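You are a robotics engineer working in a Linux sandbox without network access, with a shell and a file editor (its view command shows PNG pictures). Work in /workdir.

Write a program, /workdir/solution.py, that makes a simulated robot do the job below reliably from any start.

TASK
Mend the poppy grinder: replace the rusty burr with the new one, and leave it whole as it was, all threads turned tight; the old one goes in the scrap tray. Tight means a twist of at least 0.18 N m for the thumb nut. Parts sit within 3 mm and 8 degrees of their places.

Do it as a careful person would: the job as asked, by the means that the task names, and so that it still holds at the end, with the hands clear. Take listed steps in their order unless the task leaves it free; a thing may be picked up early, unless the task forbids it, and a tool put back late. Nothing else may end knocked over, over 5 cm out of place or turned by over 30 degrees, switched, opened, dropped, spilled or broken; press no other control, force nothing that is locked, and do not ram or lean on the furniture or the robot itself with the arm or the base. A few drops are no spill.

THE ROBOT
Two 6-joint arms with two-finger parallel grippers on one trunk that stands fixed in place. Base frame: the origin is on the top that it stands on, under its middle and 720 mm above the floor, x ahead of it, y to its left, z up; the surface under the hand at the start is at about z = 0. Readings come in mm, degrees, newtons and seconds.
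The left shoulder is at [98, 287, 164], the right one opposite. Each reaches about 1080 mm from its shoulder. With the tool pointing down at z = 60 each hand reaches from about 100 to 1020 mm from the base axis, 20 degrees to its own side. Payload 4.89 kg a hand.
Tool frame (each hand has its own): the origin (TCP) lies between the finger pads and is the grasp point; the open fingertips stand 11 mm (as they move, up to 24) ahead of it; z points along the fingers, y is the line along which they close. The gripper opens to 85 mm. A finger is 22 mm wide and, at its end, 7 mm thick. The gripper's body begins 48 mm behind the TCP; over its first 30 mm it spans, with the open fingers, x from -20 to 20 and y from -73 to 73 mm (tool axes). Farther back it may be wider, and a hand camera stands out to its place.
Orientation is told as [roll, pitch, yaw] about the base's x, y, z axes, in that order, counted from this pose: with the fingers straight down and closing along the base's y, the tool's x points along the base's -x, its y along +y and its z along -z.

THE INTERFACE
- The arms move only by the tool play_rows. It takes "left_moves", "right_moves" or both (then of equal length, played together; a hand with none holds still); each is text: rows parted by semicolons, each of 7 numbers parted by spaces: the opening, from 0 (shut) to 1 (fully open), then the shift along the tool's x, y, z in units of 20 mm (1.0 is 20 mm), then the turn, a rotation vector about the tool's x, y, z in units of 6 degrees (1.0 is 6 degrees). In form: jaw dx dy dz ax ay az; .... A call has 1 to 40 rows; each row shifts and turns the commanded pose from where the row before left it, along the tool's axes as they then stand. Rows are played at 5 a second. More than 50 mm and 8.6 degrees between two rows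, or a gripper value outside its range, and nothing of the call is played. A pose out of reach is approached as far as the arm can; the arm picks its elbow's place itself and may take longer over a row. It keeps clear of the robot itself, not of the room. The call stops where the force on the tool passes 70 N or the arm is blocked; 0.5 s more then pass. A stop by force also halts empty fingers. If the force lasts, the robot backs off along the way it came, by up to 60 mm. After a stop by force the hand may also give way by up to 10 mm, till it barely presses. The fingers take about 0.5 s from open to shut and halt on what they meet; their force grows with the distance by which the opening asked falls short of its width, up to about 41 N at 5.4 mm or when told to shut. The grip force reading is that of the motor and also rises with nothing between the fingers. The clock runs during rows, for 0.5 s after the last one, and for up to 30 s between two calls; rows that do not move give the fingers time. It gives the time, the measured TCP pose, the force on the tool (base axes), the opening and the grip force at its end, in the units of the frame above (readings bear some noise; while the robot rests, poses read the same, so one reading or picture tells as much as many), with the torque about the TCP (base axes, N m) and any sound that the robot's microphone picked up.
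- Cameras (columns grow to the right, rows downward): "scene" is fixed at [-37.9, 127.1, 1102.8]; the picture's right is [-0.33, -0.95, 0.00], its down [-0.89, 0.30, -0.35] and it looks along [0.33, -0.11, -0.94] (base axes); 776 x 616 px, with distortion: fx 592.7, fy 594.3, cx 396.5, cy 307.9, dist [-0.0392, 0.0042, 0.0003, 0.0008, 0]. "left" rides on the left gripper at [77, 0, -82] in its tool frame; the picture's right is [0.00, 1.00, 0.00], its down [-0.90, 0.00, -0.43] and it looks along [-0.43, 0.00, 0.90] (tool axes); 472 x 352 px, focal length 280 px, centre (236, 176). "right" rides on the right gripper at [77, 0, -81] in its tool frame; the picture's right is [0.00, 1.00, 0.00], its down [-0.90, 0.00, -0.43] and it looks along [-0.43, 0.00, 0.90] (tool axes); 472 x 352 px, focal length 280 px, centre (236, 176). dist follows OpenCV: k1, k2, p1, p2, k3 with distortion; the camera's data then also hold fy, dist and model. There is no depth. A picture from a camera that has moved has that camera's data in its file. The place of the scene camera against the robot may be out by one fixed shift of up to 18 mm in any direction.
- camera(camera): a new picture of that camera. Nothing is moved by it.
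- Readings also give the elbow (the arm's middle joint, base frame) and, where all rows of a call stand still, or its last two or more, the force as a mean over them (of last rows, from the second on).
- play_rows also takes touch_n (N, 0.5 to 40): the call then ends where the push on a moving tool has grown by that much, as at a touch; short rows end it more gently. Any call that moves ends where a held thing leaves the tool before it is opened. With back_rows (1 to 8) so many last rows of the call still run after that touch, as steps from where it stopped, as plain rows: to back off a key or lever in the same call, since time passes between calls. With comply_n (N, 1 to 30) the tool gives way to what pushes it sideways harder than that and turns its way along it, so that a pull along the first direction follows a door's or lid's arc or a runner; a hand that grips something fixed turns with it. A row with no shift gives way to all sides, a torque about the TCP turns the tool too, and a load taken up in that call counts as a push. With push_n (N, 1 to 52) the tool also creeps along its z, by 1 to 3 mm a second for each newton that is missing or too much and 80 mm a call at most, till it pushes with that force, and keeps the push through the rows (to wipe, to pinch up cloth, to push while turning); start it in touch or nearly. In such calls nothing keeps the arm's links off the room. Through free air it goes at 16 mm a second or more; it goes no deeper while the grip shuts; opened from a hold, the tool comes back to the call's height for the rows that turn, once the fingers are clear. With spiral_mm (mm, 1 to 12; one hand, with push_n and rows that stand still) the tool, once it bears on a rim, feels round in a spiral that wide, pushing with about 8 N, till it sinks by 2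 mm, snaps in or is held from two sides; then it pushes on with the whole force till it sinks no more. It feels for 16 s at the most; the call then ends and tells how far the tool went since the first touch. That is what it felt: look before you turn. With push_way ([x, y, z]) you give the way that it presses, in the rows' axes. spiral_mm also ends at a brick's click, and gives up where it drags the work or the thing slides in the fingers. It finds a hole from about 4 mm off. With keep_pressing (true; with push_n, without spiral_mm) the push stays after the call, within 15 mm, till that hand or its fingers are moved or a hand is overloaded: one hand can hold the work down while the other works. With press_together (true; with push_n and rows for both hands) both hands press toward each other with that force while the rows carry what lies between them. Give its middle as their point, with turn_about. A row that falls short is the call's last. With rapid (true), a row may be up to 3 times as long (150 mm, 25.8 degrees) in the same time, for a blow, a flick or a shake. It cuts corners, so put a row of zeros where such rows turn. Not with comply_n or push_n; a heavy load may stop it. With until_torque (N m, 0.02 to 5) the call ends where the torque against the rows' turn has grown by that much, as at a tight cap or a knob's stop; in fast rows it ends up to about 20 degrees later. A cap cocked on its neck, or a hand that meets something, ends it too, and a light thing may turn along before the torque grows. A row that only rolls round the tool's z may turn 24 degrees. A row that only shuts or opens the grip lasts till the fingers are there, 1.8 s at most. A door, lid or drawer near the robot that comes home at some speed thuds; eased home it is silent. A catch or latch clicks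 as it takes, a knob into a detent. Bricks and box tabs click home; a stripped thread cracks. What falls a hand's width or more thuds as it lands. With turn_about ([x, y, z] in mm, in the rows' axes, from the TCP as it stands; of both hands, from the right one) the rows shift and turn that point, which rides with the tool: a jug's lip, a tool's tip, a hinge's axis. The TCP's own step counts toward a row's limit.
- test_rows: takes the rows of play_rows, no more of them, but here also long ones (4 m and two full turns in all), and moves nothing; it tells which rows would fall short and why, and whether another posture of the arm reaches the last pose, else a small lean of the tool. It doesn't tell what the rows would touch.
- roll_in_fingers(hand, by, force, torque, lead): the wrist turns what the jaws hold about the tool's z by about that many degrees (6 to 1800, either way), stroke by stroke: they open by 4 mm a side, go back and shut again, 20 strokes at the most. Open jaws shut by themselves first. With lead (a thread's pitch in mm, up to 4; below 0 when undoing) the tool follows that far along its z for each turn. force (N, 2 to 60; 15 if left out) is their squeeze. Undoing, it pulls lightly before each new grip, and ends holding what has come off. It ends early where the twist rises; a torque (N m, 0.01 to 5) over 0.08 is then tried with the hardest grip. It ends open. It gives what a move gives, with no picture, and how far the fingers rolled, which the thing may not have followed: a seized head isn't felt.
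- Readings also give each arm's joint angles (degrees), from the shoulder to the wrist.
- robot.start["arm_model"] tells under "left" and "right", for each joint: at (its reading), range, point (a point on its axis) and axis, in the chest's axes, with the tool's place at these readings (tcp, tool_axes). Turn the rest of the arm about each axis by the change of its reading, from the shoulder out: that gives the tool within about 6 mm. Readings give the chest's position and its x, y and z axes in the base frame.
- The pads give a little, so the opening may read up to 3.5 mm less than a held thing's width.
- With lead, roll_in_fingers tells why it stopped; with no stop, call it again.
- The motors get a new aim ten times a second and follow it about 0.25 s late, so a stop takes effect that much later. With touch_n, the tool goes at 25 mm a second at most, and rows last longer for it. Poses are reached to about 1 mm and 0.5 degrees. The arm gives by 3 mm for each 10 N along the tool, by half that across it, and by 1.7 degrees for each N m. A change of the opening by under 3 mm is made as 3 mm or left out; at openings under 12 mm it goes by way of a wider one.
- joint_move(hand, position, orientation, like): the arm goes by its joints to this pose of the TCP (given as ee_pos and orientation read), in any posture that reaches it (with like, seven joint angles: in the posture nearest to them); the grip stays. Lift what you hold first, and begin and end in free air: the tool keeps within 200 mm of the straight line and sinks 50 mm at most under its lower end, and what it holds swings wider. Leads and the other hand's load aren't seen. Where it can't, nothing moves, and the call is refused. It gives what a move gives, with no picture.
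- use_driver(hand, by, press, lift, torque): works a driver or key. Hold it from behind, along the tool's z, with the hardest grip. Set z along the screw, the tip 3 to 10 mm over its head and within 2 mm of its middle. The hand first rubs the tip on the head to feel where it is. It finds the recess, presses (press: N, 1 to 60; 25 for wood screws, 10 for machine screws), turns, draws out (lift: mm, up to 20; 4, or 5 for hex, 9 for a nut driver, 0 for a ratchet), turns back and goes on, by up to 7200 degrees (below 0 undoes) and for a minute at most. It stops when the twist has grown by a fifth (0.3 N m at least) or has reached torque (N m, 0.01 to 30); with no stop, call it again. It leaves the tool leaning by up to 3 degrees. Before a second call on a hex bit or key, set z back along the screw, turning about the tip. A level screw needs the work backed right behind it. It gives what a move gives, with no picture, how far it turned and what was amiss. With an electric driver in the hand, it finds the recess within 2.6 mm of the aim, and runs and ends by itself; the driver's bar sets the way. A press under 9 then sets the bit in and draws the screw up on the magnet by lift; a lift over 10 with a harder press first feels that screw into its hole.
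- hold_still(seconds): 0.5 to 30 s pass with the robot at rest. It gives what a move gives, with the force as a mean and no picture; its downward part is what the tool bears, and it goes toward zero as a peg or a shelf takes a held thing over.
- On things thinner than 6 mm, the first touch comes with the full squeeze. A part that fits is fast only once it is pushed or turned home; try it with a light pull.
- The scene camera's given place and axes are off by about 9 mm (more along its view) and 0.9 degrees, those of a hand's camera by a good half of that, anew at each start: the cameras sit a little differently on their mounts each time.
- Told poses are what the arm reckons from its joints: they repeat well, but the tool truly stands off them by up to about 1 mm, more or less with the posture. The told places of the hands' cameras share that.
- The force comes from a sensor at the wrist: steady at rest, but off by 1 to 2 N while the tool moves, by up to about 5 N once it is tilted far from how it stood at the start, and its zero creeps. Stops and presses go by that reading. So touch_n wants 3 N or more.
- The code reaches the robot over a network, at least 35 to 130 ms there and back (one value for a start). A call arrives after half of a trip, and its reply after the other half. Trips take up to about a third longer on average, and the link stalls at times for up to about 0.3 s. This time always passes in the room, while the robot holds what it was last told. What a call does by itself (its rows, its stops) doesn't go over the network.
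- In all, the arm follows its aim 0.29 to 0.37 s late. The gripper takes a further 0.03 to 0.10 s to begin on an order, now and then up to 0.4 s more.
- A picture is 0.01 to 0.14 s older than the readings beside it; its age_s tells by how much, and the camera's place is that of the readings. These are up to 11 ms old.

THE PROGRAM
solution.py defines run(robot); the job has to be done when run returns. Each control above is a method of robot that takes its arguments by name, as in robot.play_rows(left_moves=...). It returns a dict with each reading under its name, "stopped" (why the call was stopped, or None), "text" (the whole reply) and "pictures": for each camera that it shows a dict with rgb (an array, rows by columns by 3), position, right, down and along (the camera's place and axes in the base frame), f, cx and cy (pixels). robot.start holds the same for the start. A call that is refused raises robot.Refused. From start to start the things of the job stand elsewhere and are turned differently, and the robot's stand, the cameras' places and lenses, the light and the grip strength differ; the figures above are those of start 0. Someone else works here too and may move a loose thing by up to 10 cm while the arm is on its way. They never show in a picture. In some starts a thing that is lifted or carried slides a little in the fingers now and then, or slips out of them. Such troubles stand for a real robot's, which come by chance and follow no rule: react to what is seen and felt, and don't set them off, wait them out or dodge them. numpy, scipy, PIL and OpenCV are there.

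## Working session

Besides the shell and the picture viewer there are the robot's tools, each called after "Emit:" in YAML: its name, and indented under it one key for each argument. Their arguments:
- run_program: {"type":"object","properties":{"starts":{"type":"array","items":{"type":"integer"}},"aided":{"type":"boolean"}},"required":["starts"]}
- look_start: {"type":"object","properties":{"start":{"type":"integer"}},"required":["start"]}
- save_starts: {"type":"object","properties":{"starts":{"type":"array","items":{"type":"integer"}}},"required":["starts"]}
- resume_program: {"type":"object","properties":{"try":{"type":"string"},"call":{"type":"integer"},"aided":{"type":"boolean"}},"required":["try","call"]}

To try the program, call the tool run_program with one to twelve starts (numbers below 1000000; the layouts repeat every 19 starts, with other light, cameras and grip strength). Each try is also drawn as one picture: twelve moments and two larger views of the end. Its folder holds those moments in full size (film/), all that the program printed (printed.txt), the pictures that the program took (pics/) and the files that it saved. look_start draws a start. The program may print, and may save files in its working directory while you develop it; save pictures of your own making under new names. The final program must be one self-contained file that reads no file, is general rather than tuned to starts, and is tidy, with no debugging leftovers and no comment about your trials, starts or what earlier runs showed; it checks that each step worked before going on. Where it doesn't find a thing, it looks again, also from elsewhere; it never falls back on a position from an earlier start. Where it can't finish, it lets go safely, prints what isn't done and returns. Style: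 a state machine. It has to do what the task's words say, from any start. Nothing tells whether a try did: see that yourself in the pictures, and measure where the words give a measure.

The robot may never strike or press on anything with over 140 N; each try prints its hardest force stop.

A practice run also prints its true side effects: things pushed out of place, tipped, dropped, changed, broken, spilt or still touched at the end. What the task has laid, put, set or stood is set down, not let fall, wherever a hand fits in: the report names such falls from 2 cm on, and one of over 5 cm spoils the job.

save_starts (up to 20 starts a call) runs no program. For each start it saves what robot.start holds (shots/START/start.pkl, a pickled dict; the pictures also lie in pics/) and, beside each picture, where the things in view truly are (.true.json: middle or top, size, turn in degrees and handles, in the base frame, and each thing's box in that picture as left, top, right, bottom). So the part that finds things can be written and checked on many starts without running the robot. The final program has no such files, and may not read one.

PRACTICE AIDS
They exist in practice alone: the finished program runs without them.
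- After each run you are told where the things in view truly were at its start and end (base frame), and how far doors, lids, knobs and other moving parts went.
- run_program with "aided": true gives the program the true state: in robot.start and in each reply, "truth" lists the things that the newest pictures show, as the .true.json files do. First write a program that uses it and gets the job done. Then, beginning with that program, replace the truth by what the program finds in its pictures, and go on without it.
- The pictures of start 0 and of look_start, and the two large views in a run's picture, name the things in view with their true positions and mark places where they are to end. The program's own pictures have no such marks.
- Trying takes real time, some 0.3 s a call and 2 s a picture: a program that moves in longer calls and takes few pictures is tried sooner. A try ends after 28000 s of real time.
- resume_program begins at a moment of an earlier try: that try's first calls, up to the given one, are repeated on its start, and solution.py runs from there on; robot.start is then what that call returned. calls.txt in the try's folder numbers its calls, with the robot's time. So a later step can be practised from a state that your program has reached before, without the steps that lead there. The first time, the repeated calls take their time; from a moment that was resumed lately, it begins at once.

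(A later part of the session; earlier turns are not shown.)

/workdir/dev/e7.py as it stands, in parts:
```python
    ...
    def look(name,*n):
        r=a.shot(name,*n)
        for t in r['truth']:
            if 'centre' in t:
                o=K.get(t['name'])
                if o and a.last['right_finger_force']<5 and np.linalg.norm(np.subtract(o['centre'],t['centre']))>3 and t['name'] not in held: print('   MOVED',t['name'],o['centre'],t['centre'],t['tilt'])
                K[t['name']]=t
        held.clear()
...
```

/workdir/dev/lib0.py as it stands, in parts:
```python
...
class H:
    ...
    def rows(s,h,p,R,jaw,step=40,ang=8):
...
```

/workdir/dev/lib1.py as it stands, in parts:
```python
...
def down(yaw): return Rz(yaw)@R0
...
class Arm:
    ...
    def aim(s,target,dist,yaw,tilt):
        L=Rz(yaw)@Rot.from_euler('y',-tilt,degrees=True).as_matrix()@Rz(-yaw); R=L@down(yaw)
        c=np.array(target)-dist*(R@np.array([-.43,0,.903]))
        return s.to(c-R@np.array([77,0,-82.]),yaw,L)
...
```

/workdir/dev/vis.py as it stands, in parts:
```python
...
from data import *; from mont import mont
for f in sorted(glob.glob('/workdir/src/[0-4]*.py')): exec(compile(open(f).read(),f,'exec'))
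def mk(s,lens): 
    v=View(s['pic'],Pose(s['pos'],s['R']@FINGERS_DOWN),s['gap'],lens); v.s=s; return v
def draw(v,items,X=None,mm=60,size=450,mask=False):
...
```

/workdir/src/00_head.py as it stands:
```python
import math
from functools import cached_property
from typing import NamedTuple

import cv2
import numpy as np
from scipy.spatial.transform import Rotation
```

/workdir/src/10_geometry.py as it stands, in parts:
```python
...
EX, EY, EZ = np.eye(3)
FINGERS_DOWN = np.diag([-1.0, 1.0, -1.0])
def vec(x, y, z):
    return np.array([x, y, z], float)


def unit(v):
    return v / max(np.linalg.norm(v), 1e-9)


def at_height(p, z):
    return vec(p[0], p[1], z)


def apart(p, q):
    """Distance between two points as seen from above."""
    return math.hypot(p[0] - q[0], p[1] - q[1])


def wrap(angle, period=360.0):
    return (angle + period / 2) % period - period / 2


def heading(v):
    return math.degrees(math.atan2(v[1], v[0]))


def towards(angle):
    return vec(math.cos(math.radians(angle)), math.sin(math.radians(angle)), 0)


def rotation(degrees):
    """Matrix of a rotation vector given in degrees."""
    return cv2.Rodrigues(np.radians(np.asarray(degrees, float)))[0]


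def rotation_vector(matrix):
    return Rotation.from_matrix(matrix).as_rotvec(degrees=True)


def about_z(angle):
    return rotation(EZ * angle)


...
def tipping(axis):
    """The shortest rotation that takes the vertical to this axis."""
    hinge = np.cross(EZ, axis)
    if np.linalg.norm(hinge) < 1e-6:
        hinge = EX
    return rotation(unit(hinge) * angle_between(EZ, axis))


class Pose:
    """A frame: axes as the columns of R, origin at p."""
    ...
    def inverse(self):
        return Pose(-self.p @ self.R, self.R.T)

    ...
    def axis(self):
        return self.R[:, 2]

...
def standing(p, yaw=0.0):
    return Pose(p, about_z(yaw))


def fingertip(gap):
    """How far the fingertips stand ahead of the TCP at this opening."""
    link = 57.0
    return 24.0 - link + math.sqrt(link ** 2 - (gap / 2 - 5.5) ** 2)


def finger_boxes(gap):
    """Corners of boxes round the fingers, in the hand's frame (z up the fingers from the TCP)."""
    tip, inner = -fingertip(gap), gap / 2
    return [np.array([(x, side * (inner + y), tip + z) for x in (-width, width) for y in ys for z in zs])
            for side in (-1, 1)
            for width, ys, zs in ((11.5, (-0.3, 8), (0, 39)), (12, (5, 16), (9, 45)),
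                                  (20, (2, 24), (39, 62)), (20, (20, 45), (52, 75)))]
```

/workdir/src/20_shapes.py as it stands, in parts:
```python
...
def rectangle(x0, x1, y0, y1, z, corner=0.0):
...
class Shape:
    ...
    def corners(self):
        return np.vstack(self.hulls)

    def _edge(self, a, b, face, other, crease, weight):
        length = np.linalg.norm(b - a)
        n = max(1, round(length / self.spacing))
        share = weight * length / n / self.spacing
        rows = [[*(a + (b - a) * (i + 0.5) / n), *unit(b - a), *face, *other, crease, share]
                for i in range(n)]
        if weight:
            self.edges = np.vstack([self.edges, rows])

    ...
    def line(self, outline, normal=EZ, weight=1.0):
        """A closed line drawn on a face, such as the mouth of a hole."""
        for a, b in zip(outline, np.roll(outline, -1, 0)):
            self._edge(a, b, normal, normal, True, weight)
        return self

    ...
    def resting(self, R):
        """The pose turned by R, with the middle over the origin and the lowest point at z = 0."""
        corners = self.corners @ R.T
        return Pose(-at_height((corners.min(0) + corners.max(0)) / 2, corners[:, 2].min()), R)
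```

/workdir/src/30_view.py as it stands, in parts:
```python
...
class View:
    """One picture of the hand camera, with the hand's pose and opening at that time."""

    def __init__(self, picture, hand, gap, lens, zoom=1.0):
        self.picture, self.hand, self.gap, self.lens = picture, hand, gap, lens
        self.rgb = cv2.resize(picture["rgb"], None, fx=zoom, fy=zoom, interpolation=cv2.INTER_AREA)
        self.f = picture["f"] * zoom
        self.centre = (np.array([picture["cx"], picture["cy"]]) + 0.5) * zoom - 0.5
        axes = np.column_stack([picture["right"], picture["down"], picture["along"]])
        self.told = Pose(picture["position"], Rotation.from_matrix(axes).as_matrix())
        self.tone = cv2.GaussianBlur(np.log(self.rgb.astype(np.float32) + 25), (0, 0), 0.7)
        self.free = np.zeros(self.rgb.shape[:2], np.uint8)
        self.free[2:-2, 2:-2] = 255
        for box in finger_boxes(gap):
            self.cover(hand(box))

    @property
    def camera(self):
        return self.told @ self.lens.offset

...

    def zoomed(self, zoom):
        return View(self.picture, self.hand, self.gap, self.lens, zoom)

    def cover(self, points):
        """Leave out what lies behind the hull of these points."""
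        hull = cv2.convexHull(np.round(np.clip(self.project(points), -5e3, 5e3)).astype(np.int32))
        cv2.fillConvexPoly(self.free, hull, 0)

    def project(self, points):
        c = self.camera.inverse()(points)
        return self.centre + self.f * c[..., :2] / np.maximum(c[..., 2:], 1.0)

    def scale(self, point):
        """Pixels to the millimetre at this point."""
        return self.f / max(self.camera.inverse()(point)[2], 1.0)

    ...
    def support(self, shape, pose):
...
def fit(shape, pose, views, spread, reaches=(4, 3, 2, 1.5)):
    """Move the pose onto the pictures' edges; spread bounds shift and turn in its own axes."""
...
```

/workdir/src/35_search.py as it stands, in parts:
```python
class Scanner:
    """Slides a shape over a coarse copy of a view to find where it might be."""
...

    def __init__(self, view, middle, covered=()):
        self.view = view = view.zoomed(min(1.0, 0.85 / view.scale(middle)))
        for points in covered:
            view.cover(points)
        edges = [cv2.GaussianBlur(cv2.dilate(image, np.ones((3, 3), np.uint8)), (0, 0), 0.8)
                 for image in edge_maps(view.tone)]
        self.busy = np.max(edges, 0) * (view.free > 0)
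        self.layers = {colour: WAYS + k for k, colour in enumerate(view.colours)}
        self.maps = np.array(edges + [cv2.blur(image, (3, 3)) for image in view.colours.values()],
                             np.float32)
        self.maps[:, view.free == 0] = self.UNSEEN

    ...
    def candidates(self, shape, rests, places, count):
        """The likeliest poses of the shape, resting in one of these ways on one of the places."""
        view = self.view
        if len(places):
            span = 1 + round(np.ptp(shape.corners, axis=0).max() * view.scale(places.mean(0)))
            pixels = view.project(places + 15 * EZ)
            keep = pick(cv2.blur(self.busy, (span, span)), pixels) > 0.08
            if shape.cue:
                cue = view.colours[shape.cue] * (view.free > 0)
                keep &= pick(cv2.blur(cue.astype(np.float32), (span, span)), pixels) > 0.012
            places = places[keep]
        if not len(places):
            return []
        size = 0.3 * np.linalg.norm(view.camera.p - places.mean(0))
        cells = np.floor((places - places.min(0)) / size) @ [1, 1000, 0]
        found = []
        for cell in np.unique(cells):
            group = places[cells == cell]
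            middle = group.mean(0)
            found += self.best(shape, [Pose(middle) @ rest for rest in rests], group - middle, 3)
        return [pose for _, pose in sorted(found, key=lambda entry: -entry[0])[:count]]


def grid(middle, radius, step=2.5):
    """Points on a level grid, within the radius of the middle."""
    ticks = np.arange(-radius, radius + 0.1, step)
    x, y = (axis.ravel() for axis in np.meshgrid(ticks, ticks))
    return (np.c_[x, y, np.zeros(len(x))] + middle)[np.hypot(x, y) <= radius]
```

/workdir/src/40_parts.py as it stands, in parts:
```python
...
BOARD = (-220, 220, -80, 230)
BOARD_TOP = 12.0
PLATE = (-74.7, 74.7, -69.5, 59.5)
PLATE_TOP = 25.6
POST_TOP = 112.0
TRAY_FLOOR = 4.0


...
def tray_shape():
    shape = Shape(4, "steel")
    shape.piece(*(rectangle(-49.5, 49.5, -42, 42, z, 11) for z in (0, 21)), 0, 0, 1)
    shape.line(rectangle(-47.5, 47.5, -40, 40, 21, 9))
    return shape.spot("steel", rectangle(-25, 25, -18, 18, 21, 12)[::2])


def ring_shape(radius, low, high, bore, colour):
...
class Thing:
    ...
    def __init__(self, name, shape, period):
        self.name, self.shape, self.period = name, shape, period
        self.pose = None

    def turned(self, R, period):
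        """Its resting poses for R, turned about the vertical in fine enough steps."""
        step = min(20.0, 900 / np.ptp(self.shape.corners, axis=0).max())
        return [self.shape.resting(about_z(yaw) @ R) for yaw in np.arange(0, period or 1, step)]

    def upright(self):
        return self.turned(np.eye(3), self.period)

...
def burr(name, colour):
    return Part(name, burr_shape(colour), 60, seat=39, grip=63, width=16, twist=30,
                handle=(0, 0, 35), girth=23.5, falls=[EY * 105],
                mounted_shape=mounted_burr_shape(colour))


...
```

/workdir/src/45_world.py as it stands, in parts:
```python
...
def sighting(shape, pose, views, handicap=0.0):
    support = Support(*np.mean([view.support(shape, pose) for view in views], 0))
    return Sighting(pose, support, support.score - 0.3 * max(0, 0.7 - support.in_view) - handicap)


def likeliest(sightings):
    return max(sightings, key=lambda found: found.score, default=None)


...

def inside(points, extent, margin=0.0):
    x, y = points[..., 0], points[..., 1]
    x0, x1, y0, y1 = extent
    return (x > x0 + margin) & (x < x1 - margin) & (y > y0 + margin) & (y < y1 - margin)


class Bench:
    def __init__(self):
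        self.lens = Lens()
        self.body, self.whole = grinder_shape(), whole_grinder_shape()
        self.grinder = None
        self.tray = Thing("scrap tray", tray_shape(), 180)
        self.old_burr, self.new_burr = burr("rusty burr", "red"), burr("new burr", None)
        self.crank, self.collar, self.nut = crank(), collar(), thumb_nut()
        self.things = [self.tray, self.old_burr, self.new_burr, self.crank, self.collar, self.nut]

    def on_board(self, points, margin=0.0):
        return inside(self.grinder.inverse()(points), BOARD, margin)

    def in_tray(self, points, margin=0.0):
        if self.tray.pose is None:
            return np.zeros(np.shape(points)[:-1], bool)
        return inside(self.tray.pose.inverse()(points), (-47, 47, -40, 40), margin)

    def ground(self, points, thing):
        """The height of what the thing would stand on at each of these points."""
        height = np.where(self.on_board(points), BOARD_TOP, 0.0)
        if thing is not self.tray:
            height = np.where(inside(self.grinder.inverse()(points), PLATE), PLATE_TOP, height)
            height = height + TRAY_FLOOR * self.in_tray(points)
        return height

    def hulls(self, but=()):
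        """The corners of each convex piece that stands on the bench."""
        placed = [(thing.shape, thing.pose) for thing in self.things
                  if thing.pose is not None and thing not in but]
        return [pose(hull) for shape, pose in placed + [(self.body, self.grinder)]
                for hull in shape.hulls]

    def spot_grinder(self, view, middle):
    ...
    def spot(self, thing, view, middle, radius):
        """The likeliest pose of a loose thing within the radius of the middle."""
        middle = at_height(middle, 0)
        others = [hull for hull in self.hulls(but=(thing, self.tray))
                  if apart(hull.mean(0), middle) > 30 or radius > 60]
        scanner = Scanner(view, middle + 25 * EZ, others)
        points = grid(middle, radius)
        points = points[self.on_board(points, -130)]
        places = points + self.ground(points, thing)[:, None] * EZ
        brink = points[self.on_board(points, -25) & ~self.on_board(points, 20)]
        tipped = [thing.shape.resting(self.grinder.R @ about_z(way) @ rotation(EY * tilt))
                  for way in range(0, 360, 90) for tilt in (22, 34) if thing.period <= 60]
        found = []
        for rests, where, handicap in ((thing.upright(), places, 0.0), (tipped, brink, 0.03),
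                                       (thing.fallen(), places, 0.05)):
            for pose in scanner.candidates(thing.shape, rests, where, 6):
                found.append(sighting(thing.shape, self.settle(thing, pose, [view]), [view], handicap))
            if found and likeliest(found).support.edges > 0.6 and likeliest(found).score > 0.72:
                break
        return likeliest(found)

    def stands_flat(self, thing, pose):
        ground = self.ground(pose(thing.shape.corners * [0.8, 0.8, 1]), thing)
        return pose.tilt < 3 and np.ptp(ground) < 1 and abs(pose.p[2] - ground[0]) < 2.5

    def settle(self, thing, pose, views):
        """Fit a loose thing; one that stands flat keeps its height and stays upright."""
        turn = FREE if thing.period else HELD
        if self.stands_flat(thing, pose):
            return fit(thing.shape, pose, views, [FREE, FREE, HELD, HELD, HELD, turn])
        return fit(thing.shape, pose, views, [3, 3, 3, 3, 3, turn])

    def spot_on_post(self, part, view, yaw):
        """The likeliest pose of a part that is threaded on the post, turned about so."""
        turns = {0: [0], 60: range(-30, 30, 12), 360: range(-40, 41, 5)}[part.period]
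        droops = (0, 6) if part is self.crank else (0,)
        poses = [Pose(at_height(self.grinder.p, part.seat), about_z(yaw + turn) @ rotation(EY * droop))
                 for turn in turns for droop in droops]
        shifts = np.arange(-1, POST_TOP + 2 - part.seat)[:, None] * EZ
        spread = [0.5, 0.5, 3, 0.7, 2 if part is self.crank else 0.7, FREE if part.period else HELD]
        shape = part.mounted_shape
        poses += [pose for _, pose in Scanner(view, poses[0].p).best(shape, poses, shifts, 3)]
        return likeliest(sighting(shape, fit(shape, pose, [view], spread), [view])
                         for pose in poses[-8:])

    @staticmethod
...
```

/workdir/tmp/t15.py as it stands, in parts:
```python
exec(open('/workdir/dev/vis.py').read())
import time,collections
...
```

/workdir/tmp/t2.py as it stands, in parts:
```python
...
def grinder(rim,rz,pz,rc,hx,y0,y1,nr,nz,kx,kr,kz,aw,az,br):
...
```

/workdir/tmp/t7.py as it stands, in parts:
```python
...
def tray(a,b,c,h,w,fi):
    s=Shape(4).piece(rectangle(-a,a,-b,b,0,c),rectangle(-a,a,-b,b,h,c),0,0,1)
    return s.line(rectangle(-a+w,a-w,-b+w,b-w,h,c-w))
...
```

```bash
cd /workdir && python3 - <<'E'
import re
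def sub(f,a,b):
    s=open(f).read(); assert s.count(a)==1,(f,a,s.count(a)); open(f,'w').write(s.replace(a,b))
open('src/00_head.py','w').write('''"""Mend the poppy grinder: swap its rusty burr for the new one.

On the grinder's post sit, from below: burr, crank, collar, thumb nut. The
right arm takes them off, sets the rusty burr in the scrap tray, stacks the new
burr and the others back on, and tightens the nut. Everything is found by
fitting shapes to the pictures of the hand's camera. A state machine (Job)
picks each step from what is on the post, so after a slip or a miss it looks
again and carries on from there.
"""

import math
from enum import Enum, auto
from functools import cached_property, lru_cache
from typing import NamedTuple

import cv2
import numpy as np
from scipy.spatial import ConvexHull
from scipy.spatial.transform import Rotation


class Trouble(Exception):
    """A step did not go as planned; the job may go on after a fresh look."""


class Stuck(Exception):
    """The job can't be finished."""


''')
sub('src/10_geometry.py','''    return Pose(p, about_z(yaw))
''','''    return Pose(p, about_z(yaw))


def raised(pose, by):
    return Pose(pose.p + by * EZ, pose.R)
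''')
sub('src/10_geometry.py','''def fingertip(gap):''','''# The hand's frame has its origin at the TCP, z up the fingers and y along their closing.
CAMERA = vec(-77, 0, 82)
CAMERA_TILT = 25.5


def fingertip(gap):''')
s=open('src/10_geometry.py').read()
s=s[:s.index('def finger_boxes')]+'''def box(xs, ys, zs):
    return np.array([(x, y, z) for x in xs for y in ys for z in zs], float)


def finger_boxes(gap):
    """Corners of boxes round the fingers, in the hand's frame."""
    root = vec(0, gap / 2, -fingertip(gap))
    finger = [box((-11.5, 11.5), (-0.3, 8), (0, 39)), box((-12, 12), (5, 16), (9, 45)),
              box((-20, 20), (2, 24), (39, 62)), box((-20, 20), (20, 45), (52, 75))]
    return [(corners + root) * [1, side, 1] for corners in finger for side in (-1, 1)]


@lru_cache(maxsize=None)
def hand_points(gap):
    """Points all through the fingers, the gripper's body, its camera and the wrist."""
    bulk = [box((-20, 20), (-73, 73), (48, 78)), box((-98, -20), (-20, 20), (62, 104)),
            box((-45, 45), (-45, 45), (78, 250))]
    clouds = []
    for corners in finger_boxes(gap) + bulk:
        low, high = corners.min(0), corners.max(0)
        spacing = max(6.0, low[2] / 3)
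        clouds.append(box(*(np.linspace(a, b, 2 + int((b - a) / spacing)) for a, b in zip(low, high))))
    return np.vstack(clouds)


'''
open('src/10_geometry.py','w').write(s)
sub('src/20_shapes.py','''        return np.vstack(self.hulls)
''','''        return np.vstack(self.hulls)

    @cached_property
    def middle(self):
        return (self.corners.min(0) + self.corners.max(0)) / 2

    @cached_property
    def size(self):
        return np.ptp(self.corners, axis=0).max()
''')
sub('src/30_view.py','''    """One picture of the hand camera, with the hand's pose and opening at that time."""

    def __init__(self, picture, hand, gap, lens, zoom=1.0):
        self.picture, self.hand, self.gap, self.lens = picture, hand, gap, lens
''','''    """A picture of the hand's camera. What lies behind the hulls in covers is left out."""

    def __init__(self, picture, hand, covers, lens, zoom=1.0):
        self.picture, self.hand, self.covers, self.lens = picture, hand, covers, lens
''')
sub('src/30_view.py','''        for box in finger_boxes(gap):
            self.cover(hand(box))
''','''        for corners in covers:
            pixels = np.round(np.clip(self.project(corners), -5e3, 5e3)).astype(np.int32)
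            cv2.fillConvexPoly(self.free, cv2.convexHull(pixels), 0)
''')
s=open('src/30_view.py').read()
a=s.index('    def zoomed'); b=s.index('    def project')
s=s[:a]+'''    def without(self, covers, zoom=1.0):
        return View(self.picture, self.hand, [*self.covers, *covers], self.lens, zoom)

'''+s[b:]
open('src/30_view.py','w').write(s)
sub('src/35_search.py','''    def __init__(self, view, middle, covered=()):
        self.view = view = view.zoomed(min(1.0, 0.85 / view.scale(middle)))
        for points in covered:
            view.cover(points)
''','''    def __init__(self, view, middle, covers=()):
        self.view = view = view.without(covers, zoom=min(1.0, 0.85 / view.scale(middle)))
''')
sub('src/35_search.py','round(np.ptp(shape.corners, axis=0).max() * view','round(shape.size * view')
sub('src/40_parts.py','''    shape.line(rectangle(-47.5, 47.5, -40, 40, 21, 9))
''','''    shape.line(rectangle(-47.5, 47.5, -40, 40, 21, 9))
    walls = [box((-50, 50), (38, 42), (0, 22)), box((46, 50), (-42, 42), (0, 22))]
    shape.hulls = [wall * [side, side, 1] for wall in walls for side in (-1, 1)]
''')
sub('src/40_parts.py','''        self.pose = None

    def turned(self, R, period):
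        """Its resting poses for R, turned about the vertical in fine enough steps."""
        step = min(20.0, 900 / np.ptp(self.shape.corners, axis=0).max())
''','''        self.pose = None        # None while it is held or lost
        self.last_place = None

    def middle(self, pose):
        return pose(self.shape.middle)

    def note(self, pose):
        self.pose, self.last_place = pose, self.middle(pose)

    def turned(self, R, period):
        """Its resting poses for R, turned about the vertical in fine enough steps."""
        step = min(20.0, 900 / self.shape.size)
''')
sub('src/40_parts.py','handle=(0, 0, 35)','handle=(0, 0, 39.5)')
sub('src/40_parts.py','POST_TOP = 112.0\n','POST_TOP = 112.0\nPITCH = 1.25\n')
# world
sub('src/45_world.py','''            if found and likeliest(found).support.edges > 0.6 and likeliest(found).score > 0.72:
                break
        return likeliest(found)
''','''            found = [entry for entry in found if not self.mistaken(thing, entry.pose, view)]
            if any(entry.support.edges > 0.6 and entry.score > 0.72 for entry in found):
                break
        return likeliest(found)

    def mistaken(self, thing, pose, view):
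        """Whether what looks like the new burr is the rusty one."""
        return thing is self.new_burr and view.support(self.old_burr.shape, pose).colour > 0.45
''')
sub('src/45_world.py','''    def spot_on_post(''','''    def refine(self, thing, pose, views):
        """The best fit of a loose thing to several views, from a pose that is nearly right."""
        starts = [pose]
        if pose.tilt < 12:
            ground = self.ground(pose.p, thing)
            starts.append(standing(at_height(pose.p, ground), pose.yaw))
        turns = (0, 15, 30, 45) if thing.period == 60 else (0,)
        poses = [self.settle(thing, start @ standing((0, 0, 0), turn), views)
                 for start in starts for turn in turns]
        return likeliest(sighting(thing.shape, pose, views, 0.0 if self.stands_flat(thing, pose) else 0.03)
                         for pose in poses)

    def spot_on_post(''')
sub('src/45_world.py','''        poses += [pose for _, pose in Scanner(view, poses[0].p).best(shape, poses, shifts, 3)]
        return likeliest(sighting(shape, fit(shape, pose, [view], spread), [view])
                         for pose in poses[-8:])
''','''        scanner = Scanner(view, poses[0].p)
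        starts = scanner.best(shape, poses, shifts[1:3], 5) + scanner.best(shape, poses, shifts, 3)
        fits = [fit(shape, pose, [view], spread) for _, pose in starts]
        return likeliest(sighting(shape, pose, [view], 0.0 if pose.p[2] < part.seat + 4 else 0.08)
                         for pose in fits)
''')
sub('dev/vis.py',"v=View(s['pic'],Pose(s['pos'],s['R']@FINGERS_DOWN),s['gap'],lens); v.s=s","h=Pose(s['pos'],s['R']@FINGERS_DOWN); v=View(s['pic'],h,[h(c) for c in finger_boxes(s['gap'])],lens); v.s=s")
sub('dev/vis.py',"'/workdir/src/[0-4]*.py'","'/workdir/src/[0-9]*.py'")
E
cat > src/50_arm.py <<'E'
# --------------------------------------------------------------------------
# Moving an arm
# --------------------------------------------------------------------------

FULL_OPENING = 85.0
WRIST_RANGE = 158.0


class Arm:
    """Moves are queued as rows and then played; aim is the pose that they lead to."""

    def __init__(self, robot, side):
        self.robot, self.side, self.reading = robot, side, robot.start
        self.base = vec(*robot.start["arm_model"][side]["point"][0])
        self.opening = min(self.gap, FULL_OPENING)
        self.aim, self.rows = self.hand, []

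    def read(self, name):
        return np.array(self.reading[f"{self.side}_{name}"], float)

    @property
    def gap(self):
        return float(self.read("finger_gap"))

    @property
    def hand(self):
        turn = Rotation.from_euler("xyz", self.read("orientation"), degrees=True)
        return Pose(self.read("ee_pos"), turn.as_matrix())

    def stance(self, pose):
        """For a pose of the hand: the way that the arm points, and how far it is stretched."""
        wrist = pose((0, 0, 242))
        out = math.sqrt(max(apart(wrist, self.base) ** 2 - 133 ** 2, 0))
        aside = math.degrees(math.atan2(133, out)) * (1 if self.side == "left" else -1)
        return heading(wrist - self.base) + aside, math.hypot(out - 100, wrist[2] - 164)

    def twist(self, pose):
        """How far the wrist is rolled in this pose."""
        return wrap(pose.yaw - self.stance(pose)[0])

    def twisted(self, p, twist):
        """The upright pose at this point in which the wrist is rolled by twist."""
        return standing(p, self.stance(Pose(p))[0] + twist)

    def reaches(self, pose):
        off_mast = min(apart(pose(point), (0, 0)) - radius for point, radius in
                       (((0, 0, 0), 130), ((0, 0, 242), 130), (CAMERA, 80)))
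        return (200 < self.stance(pose)[1] < 805 and off_mast > 0
                and abs(self.twist(pose)) < WRIST_RANGE + 2 - 0.7 * pose.tilt)

    def path(self, start, goal, stride=40.0):
        """Poses a row apart, from start to goal. Roll that can't be done on the way comes first."""
        yaw, last_yaw = (self.stance(pose)[0] + self.twist(pose) for pose in (start, goal))
        lean, last_lean = (rotation_vector(tipping(pose.axis)) for pose in (start, goal))
        swing = np.linalg.norm(last_lean - lean)
        count = math.ceil(max(np.linalg.norm(goal.p - start.p) / stride, swing / 6, 1))
        spare = 8.2 * count - swing
        roll = last_yaw - yaw - np.clip(last_yaw - yaw, -spare, spare)
        poses, yaw = self.rolls(start, roll), yaw + roll
        for u in np.linspace(0, 1, count + 1)[1:]:
            turn = rotation(lean + u * (last_lean - lean)) @ about_z(yaw + u * (last_yaw - yaw))
            poses.append(Pose(start.p + u * (goal.p - start.p), turn))
        return poses

    @staticmethod
    def rolls(start, by, stride=23.5):
        count = math.ceil(abs(by) / stride)
        return [start @ standing((0, 0, 0), angle) for angle in np.linspace(0, by, count + 1)[1:]]

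    def follow(self, poses):
        for pose in poses:
            step = self.aim.inverse() @ pose
            row = (self.opening / FULL_OPENING, *FINGERS_DOWN @ step.p / 20,
                   *FINGERS_DOWN @ rotation_vector(step.R) / 6)
            self.rows.append(" ".join(f"{value:.5f}" for value in row))
            self.aim = pose
        return self

    def to(self, goal, stride=40.0):
        return self.follow(self.path(self.aim, goal, stride))

    def rise(self, by, stride=40.0):
        return self.to(raised(self.aim, by), stride)

    def roll(self, by, stride=23.5):
        return self.follow(self.rolls(self.aim, by, stride))

    def wait(self, rows):
        return self.follow([self.aim] * rows)

    def open(self, gap, rows=2):
        self.opening = min(gap, FULL_OPENING)
        return self.wait(rows)

    def close(self):
        return self.open(0, 1)

    def play(self, **options):
        """Play the queued rows. True if they ended at the touch or twist that options ask for."""
        rows, self.rows = self.rows, []
        for first in range(0, len(rows), 40):
            moves = {f"{self.side}_moves": "; ".join(rows[first:first + 40])}
            try:
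                self.reading = self.robot.play_rows(**moves, **options)
            except self.robot.Refused as refusal:
                self.aim = self.hand
                raise Trouble(str(refusal)) from refusal
            stopped = self.reading["stopped"]
            if stopped or "push_n" in options:
                self.aim = self.hand
            if stopped and (not options or "left the tool" in stopped):
                raise Trouble(stopped)
            if stopped:
                return True
        if np.linalg.norm(self.hand.p - self.aim.p) > 10:
            raise Trouble("the arm fell short of its aim")
        return False

    def go_exactly(self, goal, point=(0, 0, 0)):
        """Go to a pose in free air and make up for the way by which this point is off."""
        self.to(goal, 20).wait(2).play()
        error = goal(point) - self.hand(point)
        if apart(error, (0, 0)) > 0.5:
            self.to(Pose(self.aim.p + 0.8 * error, self.aim.R)).wait(2).play()

    def steady_torque(self):
        """The torque about the vertical, as the median of several readings at rest."""
        readings = [self.read("wrist_torque")[2]]
        for _ in range(4):
            self.reading = self.robot.hold_still(seconds=0.5)
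            readings.append(self.read("wrist_torque")[2])
        return float(np.median(readings))


E
cat > src/55_plans.py <<'E'
# --------------------------------------------------------------------------
# Planning: where to look from, how to grip, where to put things down
# --------------------------------------------------------------------------

CLEARANCE = 20.0        # by so much the fingers open wider than what they take
PAD_DEPTH = 8.5         # how far behind the fingertips a fallen part is pinched


class Obstacles:
    """Convex pieces, taken as upright prisms."""

    def __init__(self, hulls):
        self.walls = [ConvexHull(hull[:, :2]).equations for hull in hulls]
        self.tops = np.array([hull[:, 2].max() for hull in hulls])

    def distances(self, points):
        return np.stack([(points[..., :2] @ walls[:, :2].T + walls[:, 2]).max(-1)
                         for walls in self.walls], -1)

    def room(self, points):
        """How far a cloud of points keeps from what stands beside it."""
        beside = points[..., 2:] < self.tops + 0.5
        return np.where(beside, self.distances(points), 200).min((-1, -2))

    def rise(self, points, margin):
        """How far the points have to rise to be over everything within the margin."""
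        return np.where(self.distances(points) < margin, self.tops - points[..., 2:], -200).max()


class Grasp(NamedTuple):
    """lean: the hand's, for setting the part down. ready: it can go where it belongs like this."""

    hand: Pose
    width: float
    lean: float = 0.0
    ready: bool = True
    cost: float = 0.0


def into_reach(arm, pose, pivot):
    """The pose, leaned outward about the pivot as far as it takes; None if that doesn't help."""
    hinge = np.cross(unit(at_height(pivot - arm.base, 0)), EZ)
    leaned = (Pose(pivot, rotation(hinge * lean)) @ Pose(-pivot) @ pose for lean in range(0, 31, 5))
    return next(filter(arm.reaches, leaned), None)


def viewpoint(arm, obstacles, place, height, yaw, ahead=0.0):
    """A pose at this height with a free view of the place, turned as near to yaw as may be."""
    def merit(pose):
        sight = np.linspace(place + 12 * EZ, pose(CAMERA), 16)
        return min(obstacles.room(sight), 20) - 0.1 * abs(wrap(pose.yaw - yaw)) - pose.tilt

    poses = [standing(at_height(place, height) - ahead * towards(yaw + turn), yaw + turn)
             for turn in range(0, 360, 30)]
    poses = [raised(pose, max(0, obstacles.rise(pose(hand_points(60)), 10) + 10)) for pose in poses]
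    poses = [pose for pose in (into_reach(arm, pose, place) for pose in poses) if pose]
    return max(poses, key=merit, default=None)


def upright_grasps(part, pose):
    """Grasps from straight above of a part that stands on its underside."""
    level = standing(pose.p, pose.yaw)
    for turn in range(0, 360, min(part.period, 180) or 15):
        ready = part.period < 360 or turn == 0
        yield Grasp(level @ standing((0, 0, part.grip), part.twist + turn), part.width,
                    ready=ready, cost=0 if ready else 15)


def leaning_grasps(part, scrap):
    """Grasps by the handle, from which a swing about the line of closing sets the part upright."""
    pose = part.pose
    ways = range(0, 360, 30) if pose.tilt < 8 else heading(pose.axis) + np.array([0, 180])
    for way in ways:
        tilt = math.degrees(math.atan2(pose.axis @ towards(way), pose.axis[2]))
        for lean in range(-60, 61, 5 if pose.tilt >= 8 else 20):
            after = lean if scrap else lean - tilt
            if abs(after) <= 56:
                hand = Pose(pose(part.handle), about_z(way) @ rotation(EY * lean))
                hand = hand @ Pose((0, 0, fingertip(part.girth) - PAD_DEPTH))
                yield Grasp(hand, part.girth, after, scrap, 20 + (lean ** 2 + 2 * after ** 2) / 300)


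def plan_grasp(arm, bench, part):
    """The best way to take a loose part."""
    grasps = list(leaning_grasps(part, scrap=part is bench.old_burr))
    if part.pose.tilt < 4:
        grasps += upright_grasps(part, part.pose)
    obstacles = Obstacles(bench.hulls(but=[part]))
    best, best_merit = None, -math.inf
    for grasp in sorted(grasps, key=lambda grasp: grasp.cost):
        if 12 - grasp.cost < best_merit:
            break
        points = grasp.hand(np.vstack([hand_points(round(grasp.width + extra))
                                       for extra in (0, CLEARANCE)]))
        sunk = max(0, np.max(bench.ground(points, part) + 0.8 - points[:, 2]))
        hand, points = raised(grasp.hand, sunk), points + sunk * EZ
        if sunk > 5.5 or not (arm.reaches(hand) and arm.reaches(raised(hand, 35))):
            continue
        room = obstacles.room(points)
        merit = (min(room, 12) - grasp.cost - sunk - 0.02 * abs(arm.twist(hand) - arm.twist(arm.aim))
                 - 0.03 * bench.beyond_board(points).max())
        if room > 2 and merit > best_merit:
            best, best_merit = grasp._replace(hand=hand), merit
    if best is None:
        raise Trouble(f"there is no way to grip the {part.name} where it lies")
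    return best


def landing(part, hold, lean, yaw, place):
    """The hand's pose in which the part that it holds rests with its middle over the place."""
    rest = part.shape.resting(about_z(yaw) @ rotation(EY * lean) @ hold.R)
    return Pose(place) @ rest @ hold.inverse()


def plan_parking(arm, bench, part, hold, grasp):
    """The hand's pose for setting a part down on a free spot, well inside the board."""
    obstacles = Obstacles(bench.hulls())
    spots = grid(bench.grinder((0, 80, BOARD_TOP)), 220, 12)
    spots = spots[bench.on_board(spots, 20)]
    pieces = np.array([hull.mean(0) for hull in part.shape.hulls])
    options = []
    for yaw in range(0, 360, 30):
        hand = landing(part, hold, grasp.lean, yaw, (0, 0, 0))
        points = (hand @ hold)(pieces) * [1, 1, 0] + spots[:, None]
        sideways = np.abs(bench.grinder.inverse()(points)[..., 0]).max(1)
        merits = (np.minimum(obstacles.room(points), 55) - 0.12 * sideways
                  - 0.7 * np.maximum(bench.beyond_board(points).max(1), -55)
                  - 0.02 * abs(arm.twist(Pose(spots.mean(0)) @ hand)))
        options += [(merits[k], Pose(spots[k]) @ hand) for k in np.argsort(-merits)[:120]]
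    cloud = hand_points(round(grasp.width + CLEARANCE))
    for _, hand in sorted(options, key=lambda option: -option[0]):
        regrasps = [grasp.hand for grasp in upright_grasps(part, hand @ hold) if grasp.ready]
        if (arm.reaches(raised(hand, 40)) and any(map(arm.reaches, regrasps))
                and obstacles.room(hand(np.vstack([cloud, hold(part.shape.corners)]))) > 10):
            return hand
    raise Stuck(f"there is no free spot for the {part.name}")


E
python3 - <<'E'
def sub(f,a,b):
    s=open(f).read(); assert s.count(a)==1,(f,a,s.count(a)); open(f,'w').write(s.replace(a,b))
f='/workdir/src/45_world.py'
sub(f,'''def inside(points, extent, margin=0.0):
    x, y = points[..., 0], points[..., 1]
    x0, x1, y0, y1 = extent
    return (x > x0 + margin) & (x < x1 - margin) & (y > y0 + margin) & (y < y1 - margin)
''','''def beyond(points, extent):
    """How far each point lies outside a rectangle; below 0 inside it."""
    x, y = points[..., 0], points[..., 1]
    x0, x1, y0, y1 = extent
    return np.max([x0 - x, x - x1, y0 - y, y - y1], 0)
''')
sub(f,'''    def on_board(self, points, margin=0.0):
        return inside(self.grinder.inverse()(points), BOARD, margin)
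''','''    def beyond_board(self, points):
        return beyond(self.grinder.inverse()(points), BOARD)

    def on_board(self, points, margin=0.0):
        return self.beyond_board(points) < -margin
''')
sub(f,"inside(self.tray.pose.inverse()(points), (-47, 47, -40, 40), margin)","beyond(self.tray.pose.inverse()(points), TRAY) < -margin")
sub(f,"inside(self.grinder.inverse()(points), PLATE)","beyond(self.grinder.inverse()(points), PLATE) < 0")
sub(f,'''        self.things = [self.tray, self.old_burr, self.new_burr, self.crank, self.collar, self.nut]
''','''        self.things = [self.tray, self.old_burr, self.new_burr, self.crank, self.collar, self.nut]
        self.bumps = []         # hulls round places where something unforeseen was touched
''')
sub(f,'''        return [pose(hull) for shape, pose in placed + [(self.body, self.grinder)]
                for hull in shape.hulls]
''','''        placed.append((self.body, self.grinder))
        return [pose(hull) for shape, pose in placed for hull in shape.hulls]
''')
sub('/workdir/src/40_parts.py','TRAY_FLOOR = 4.0','TRAY = (-47, 47, -40, 40)\nTRAY_FLOOR = 4.0')
sub('/workdir/src/55_plans.py','''    obstacles = Obstacles(bench.hulls())
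    spots''','''    obstacles = Obstacles(bench.hulls() + bench.bumps)
    spots''')
E
```

```text
(no output)
```

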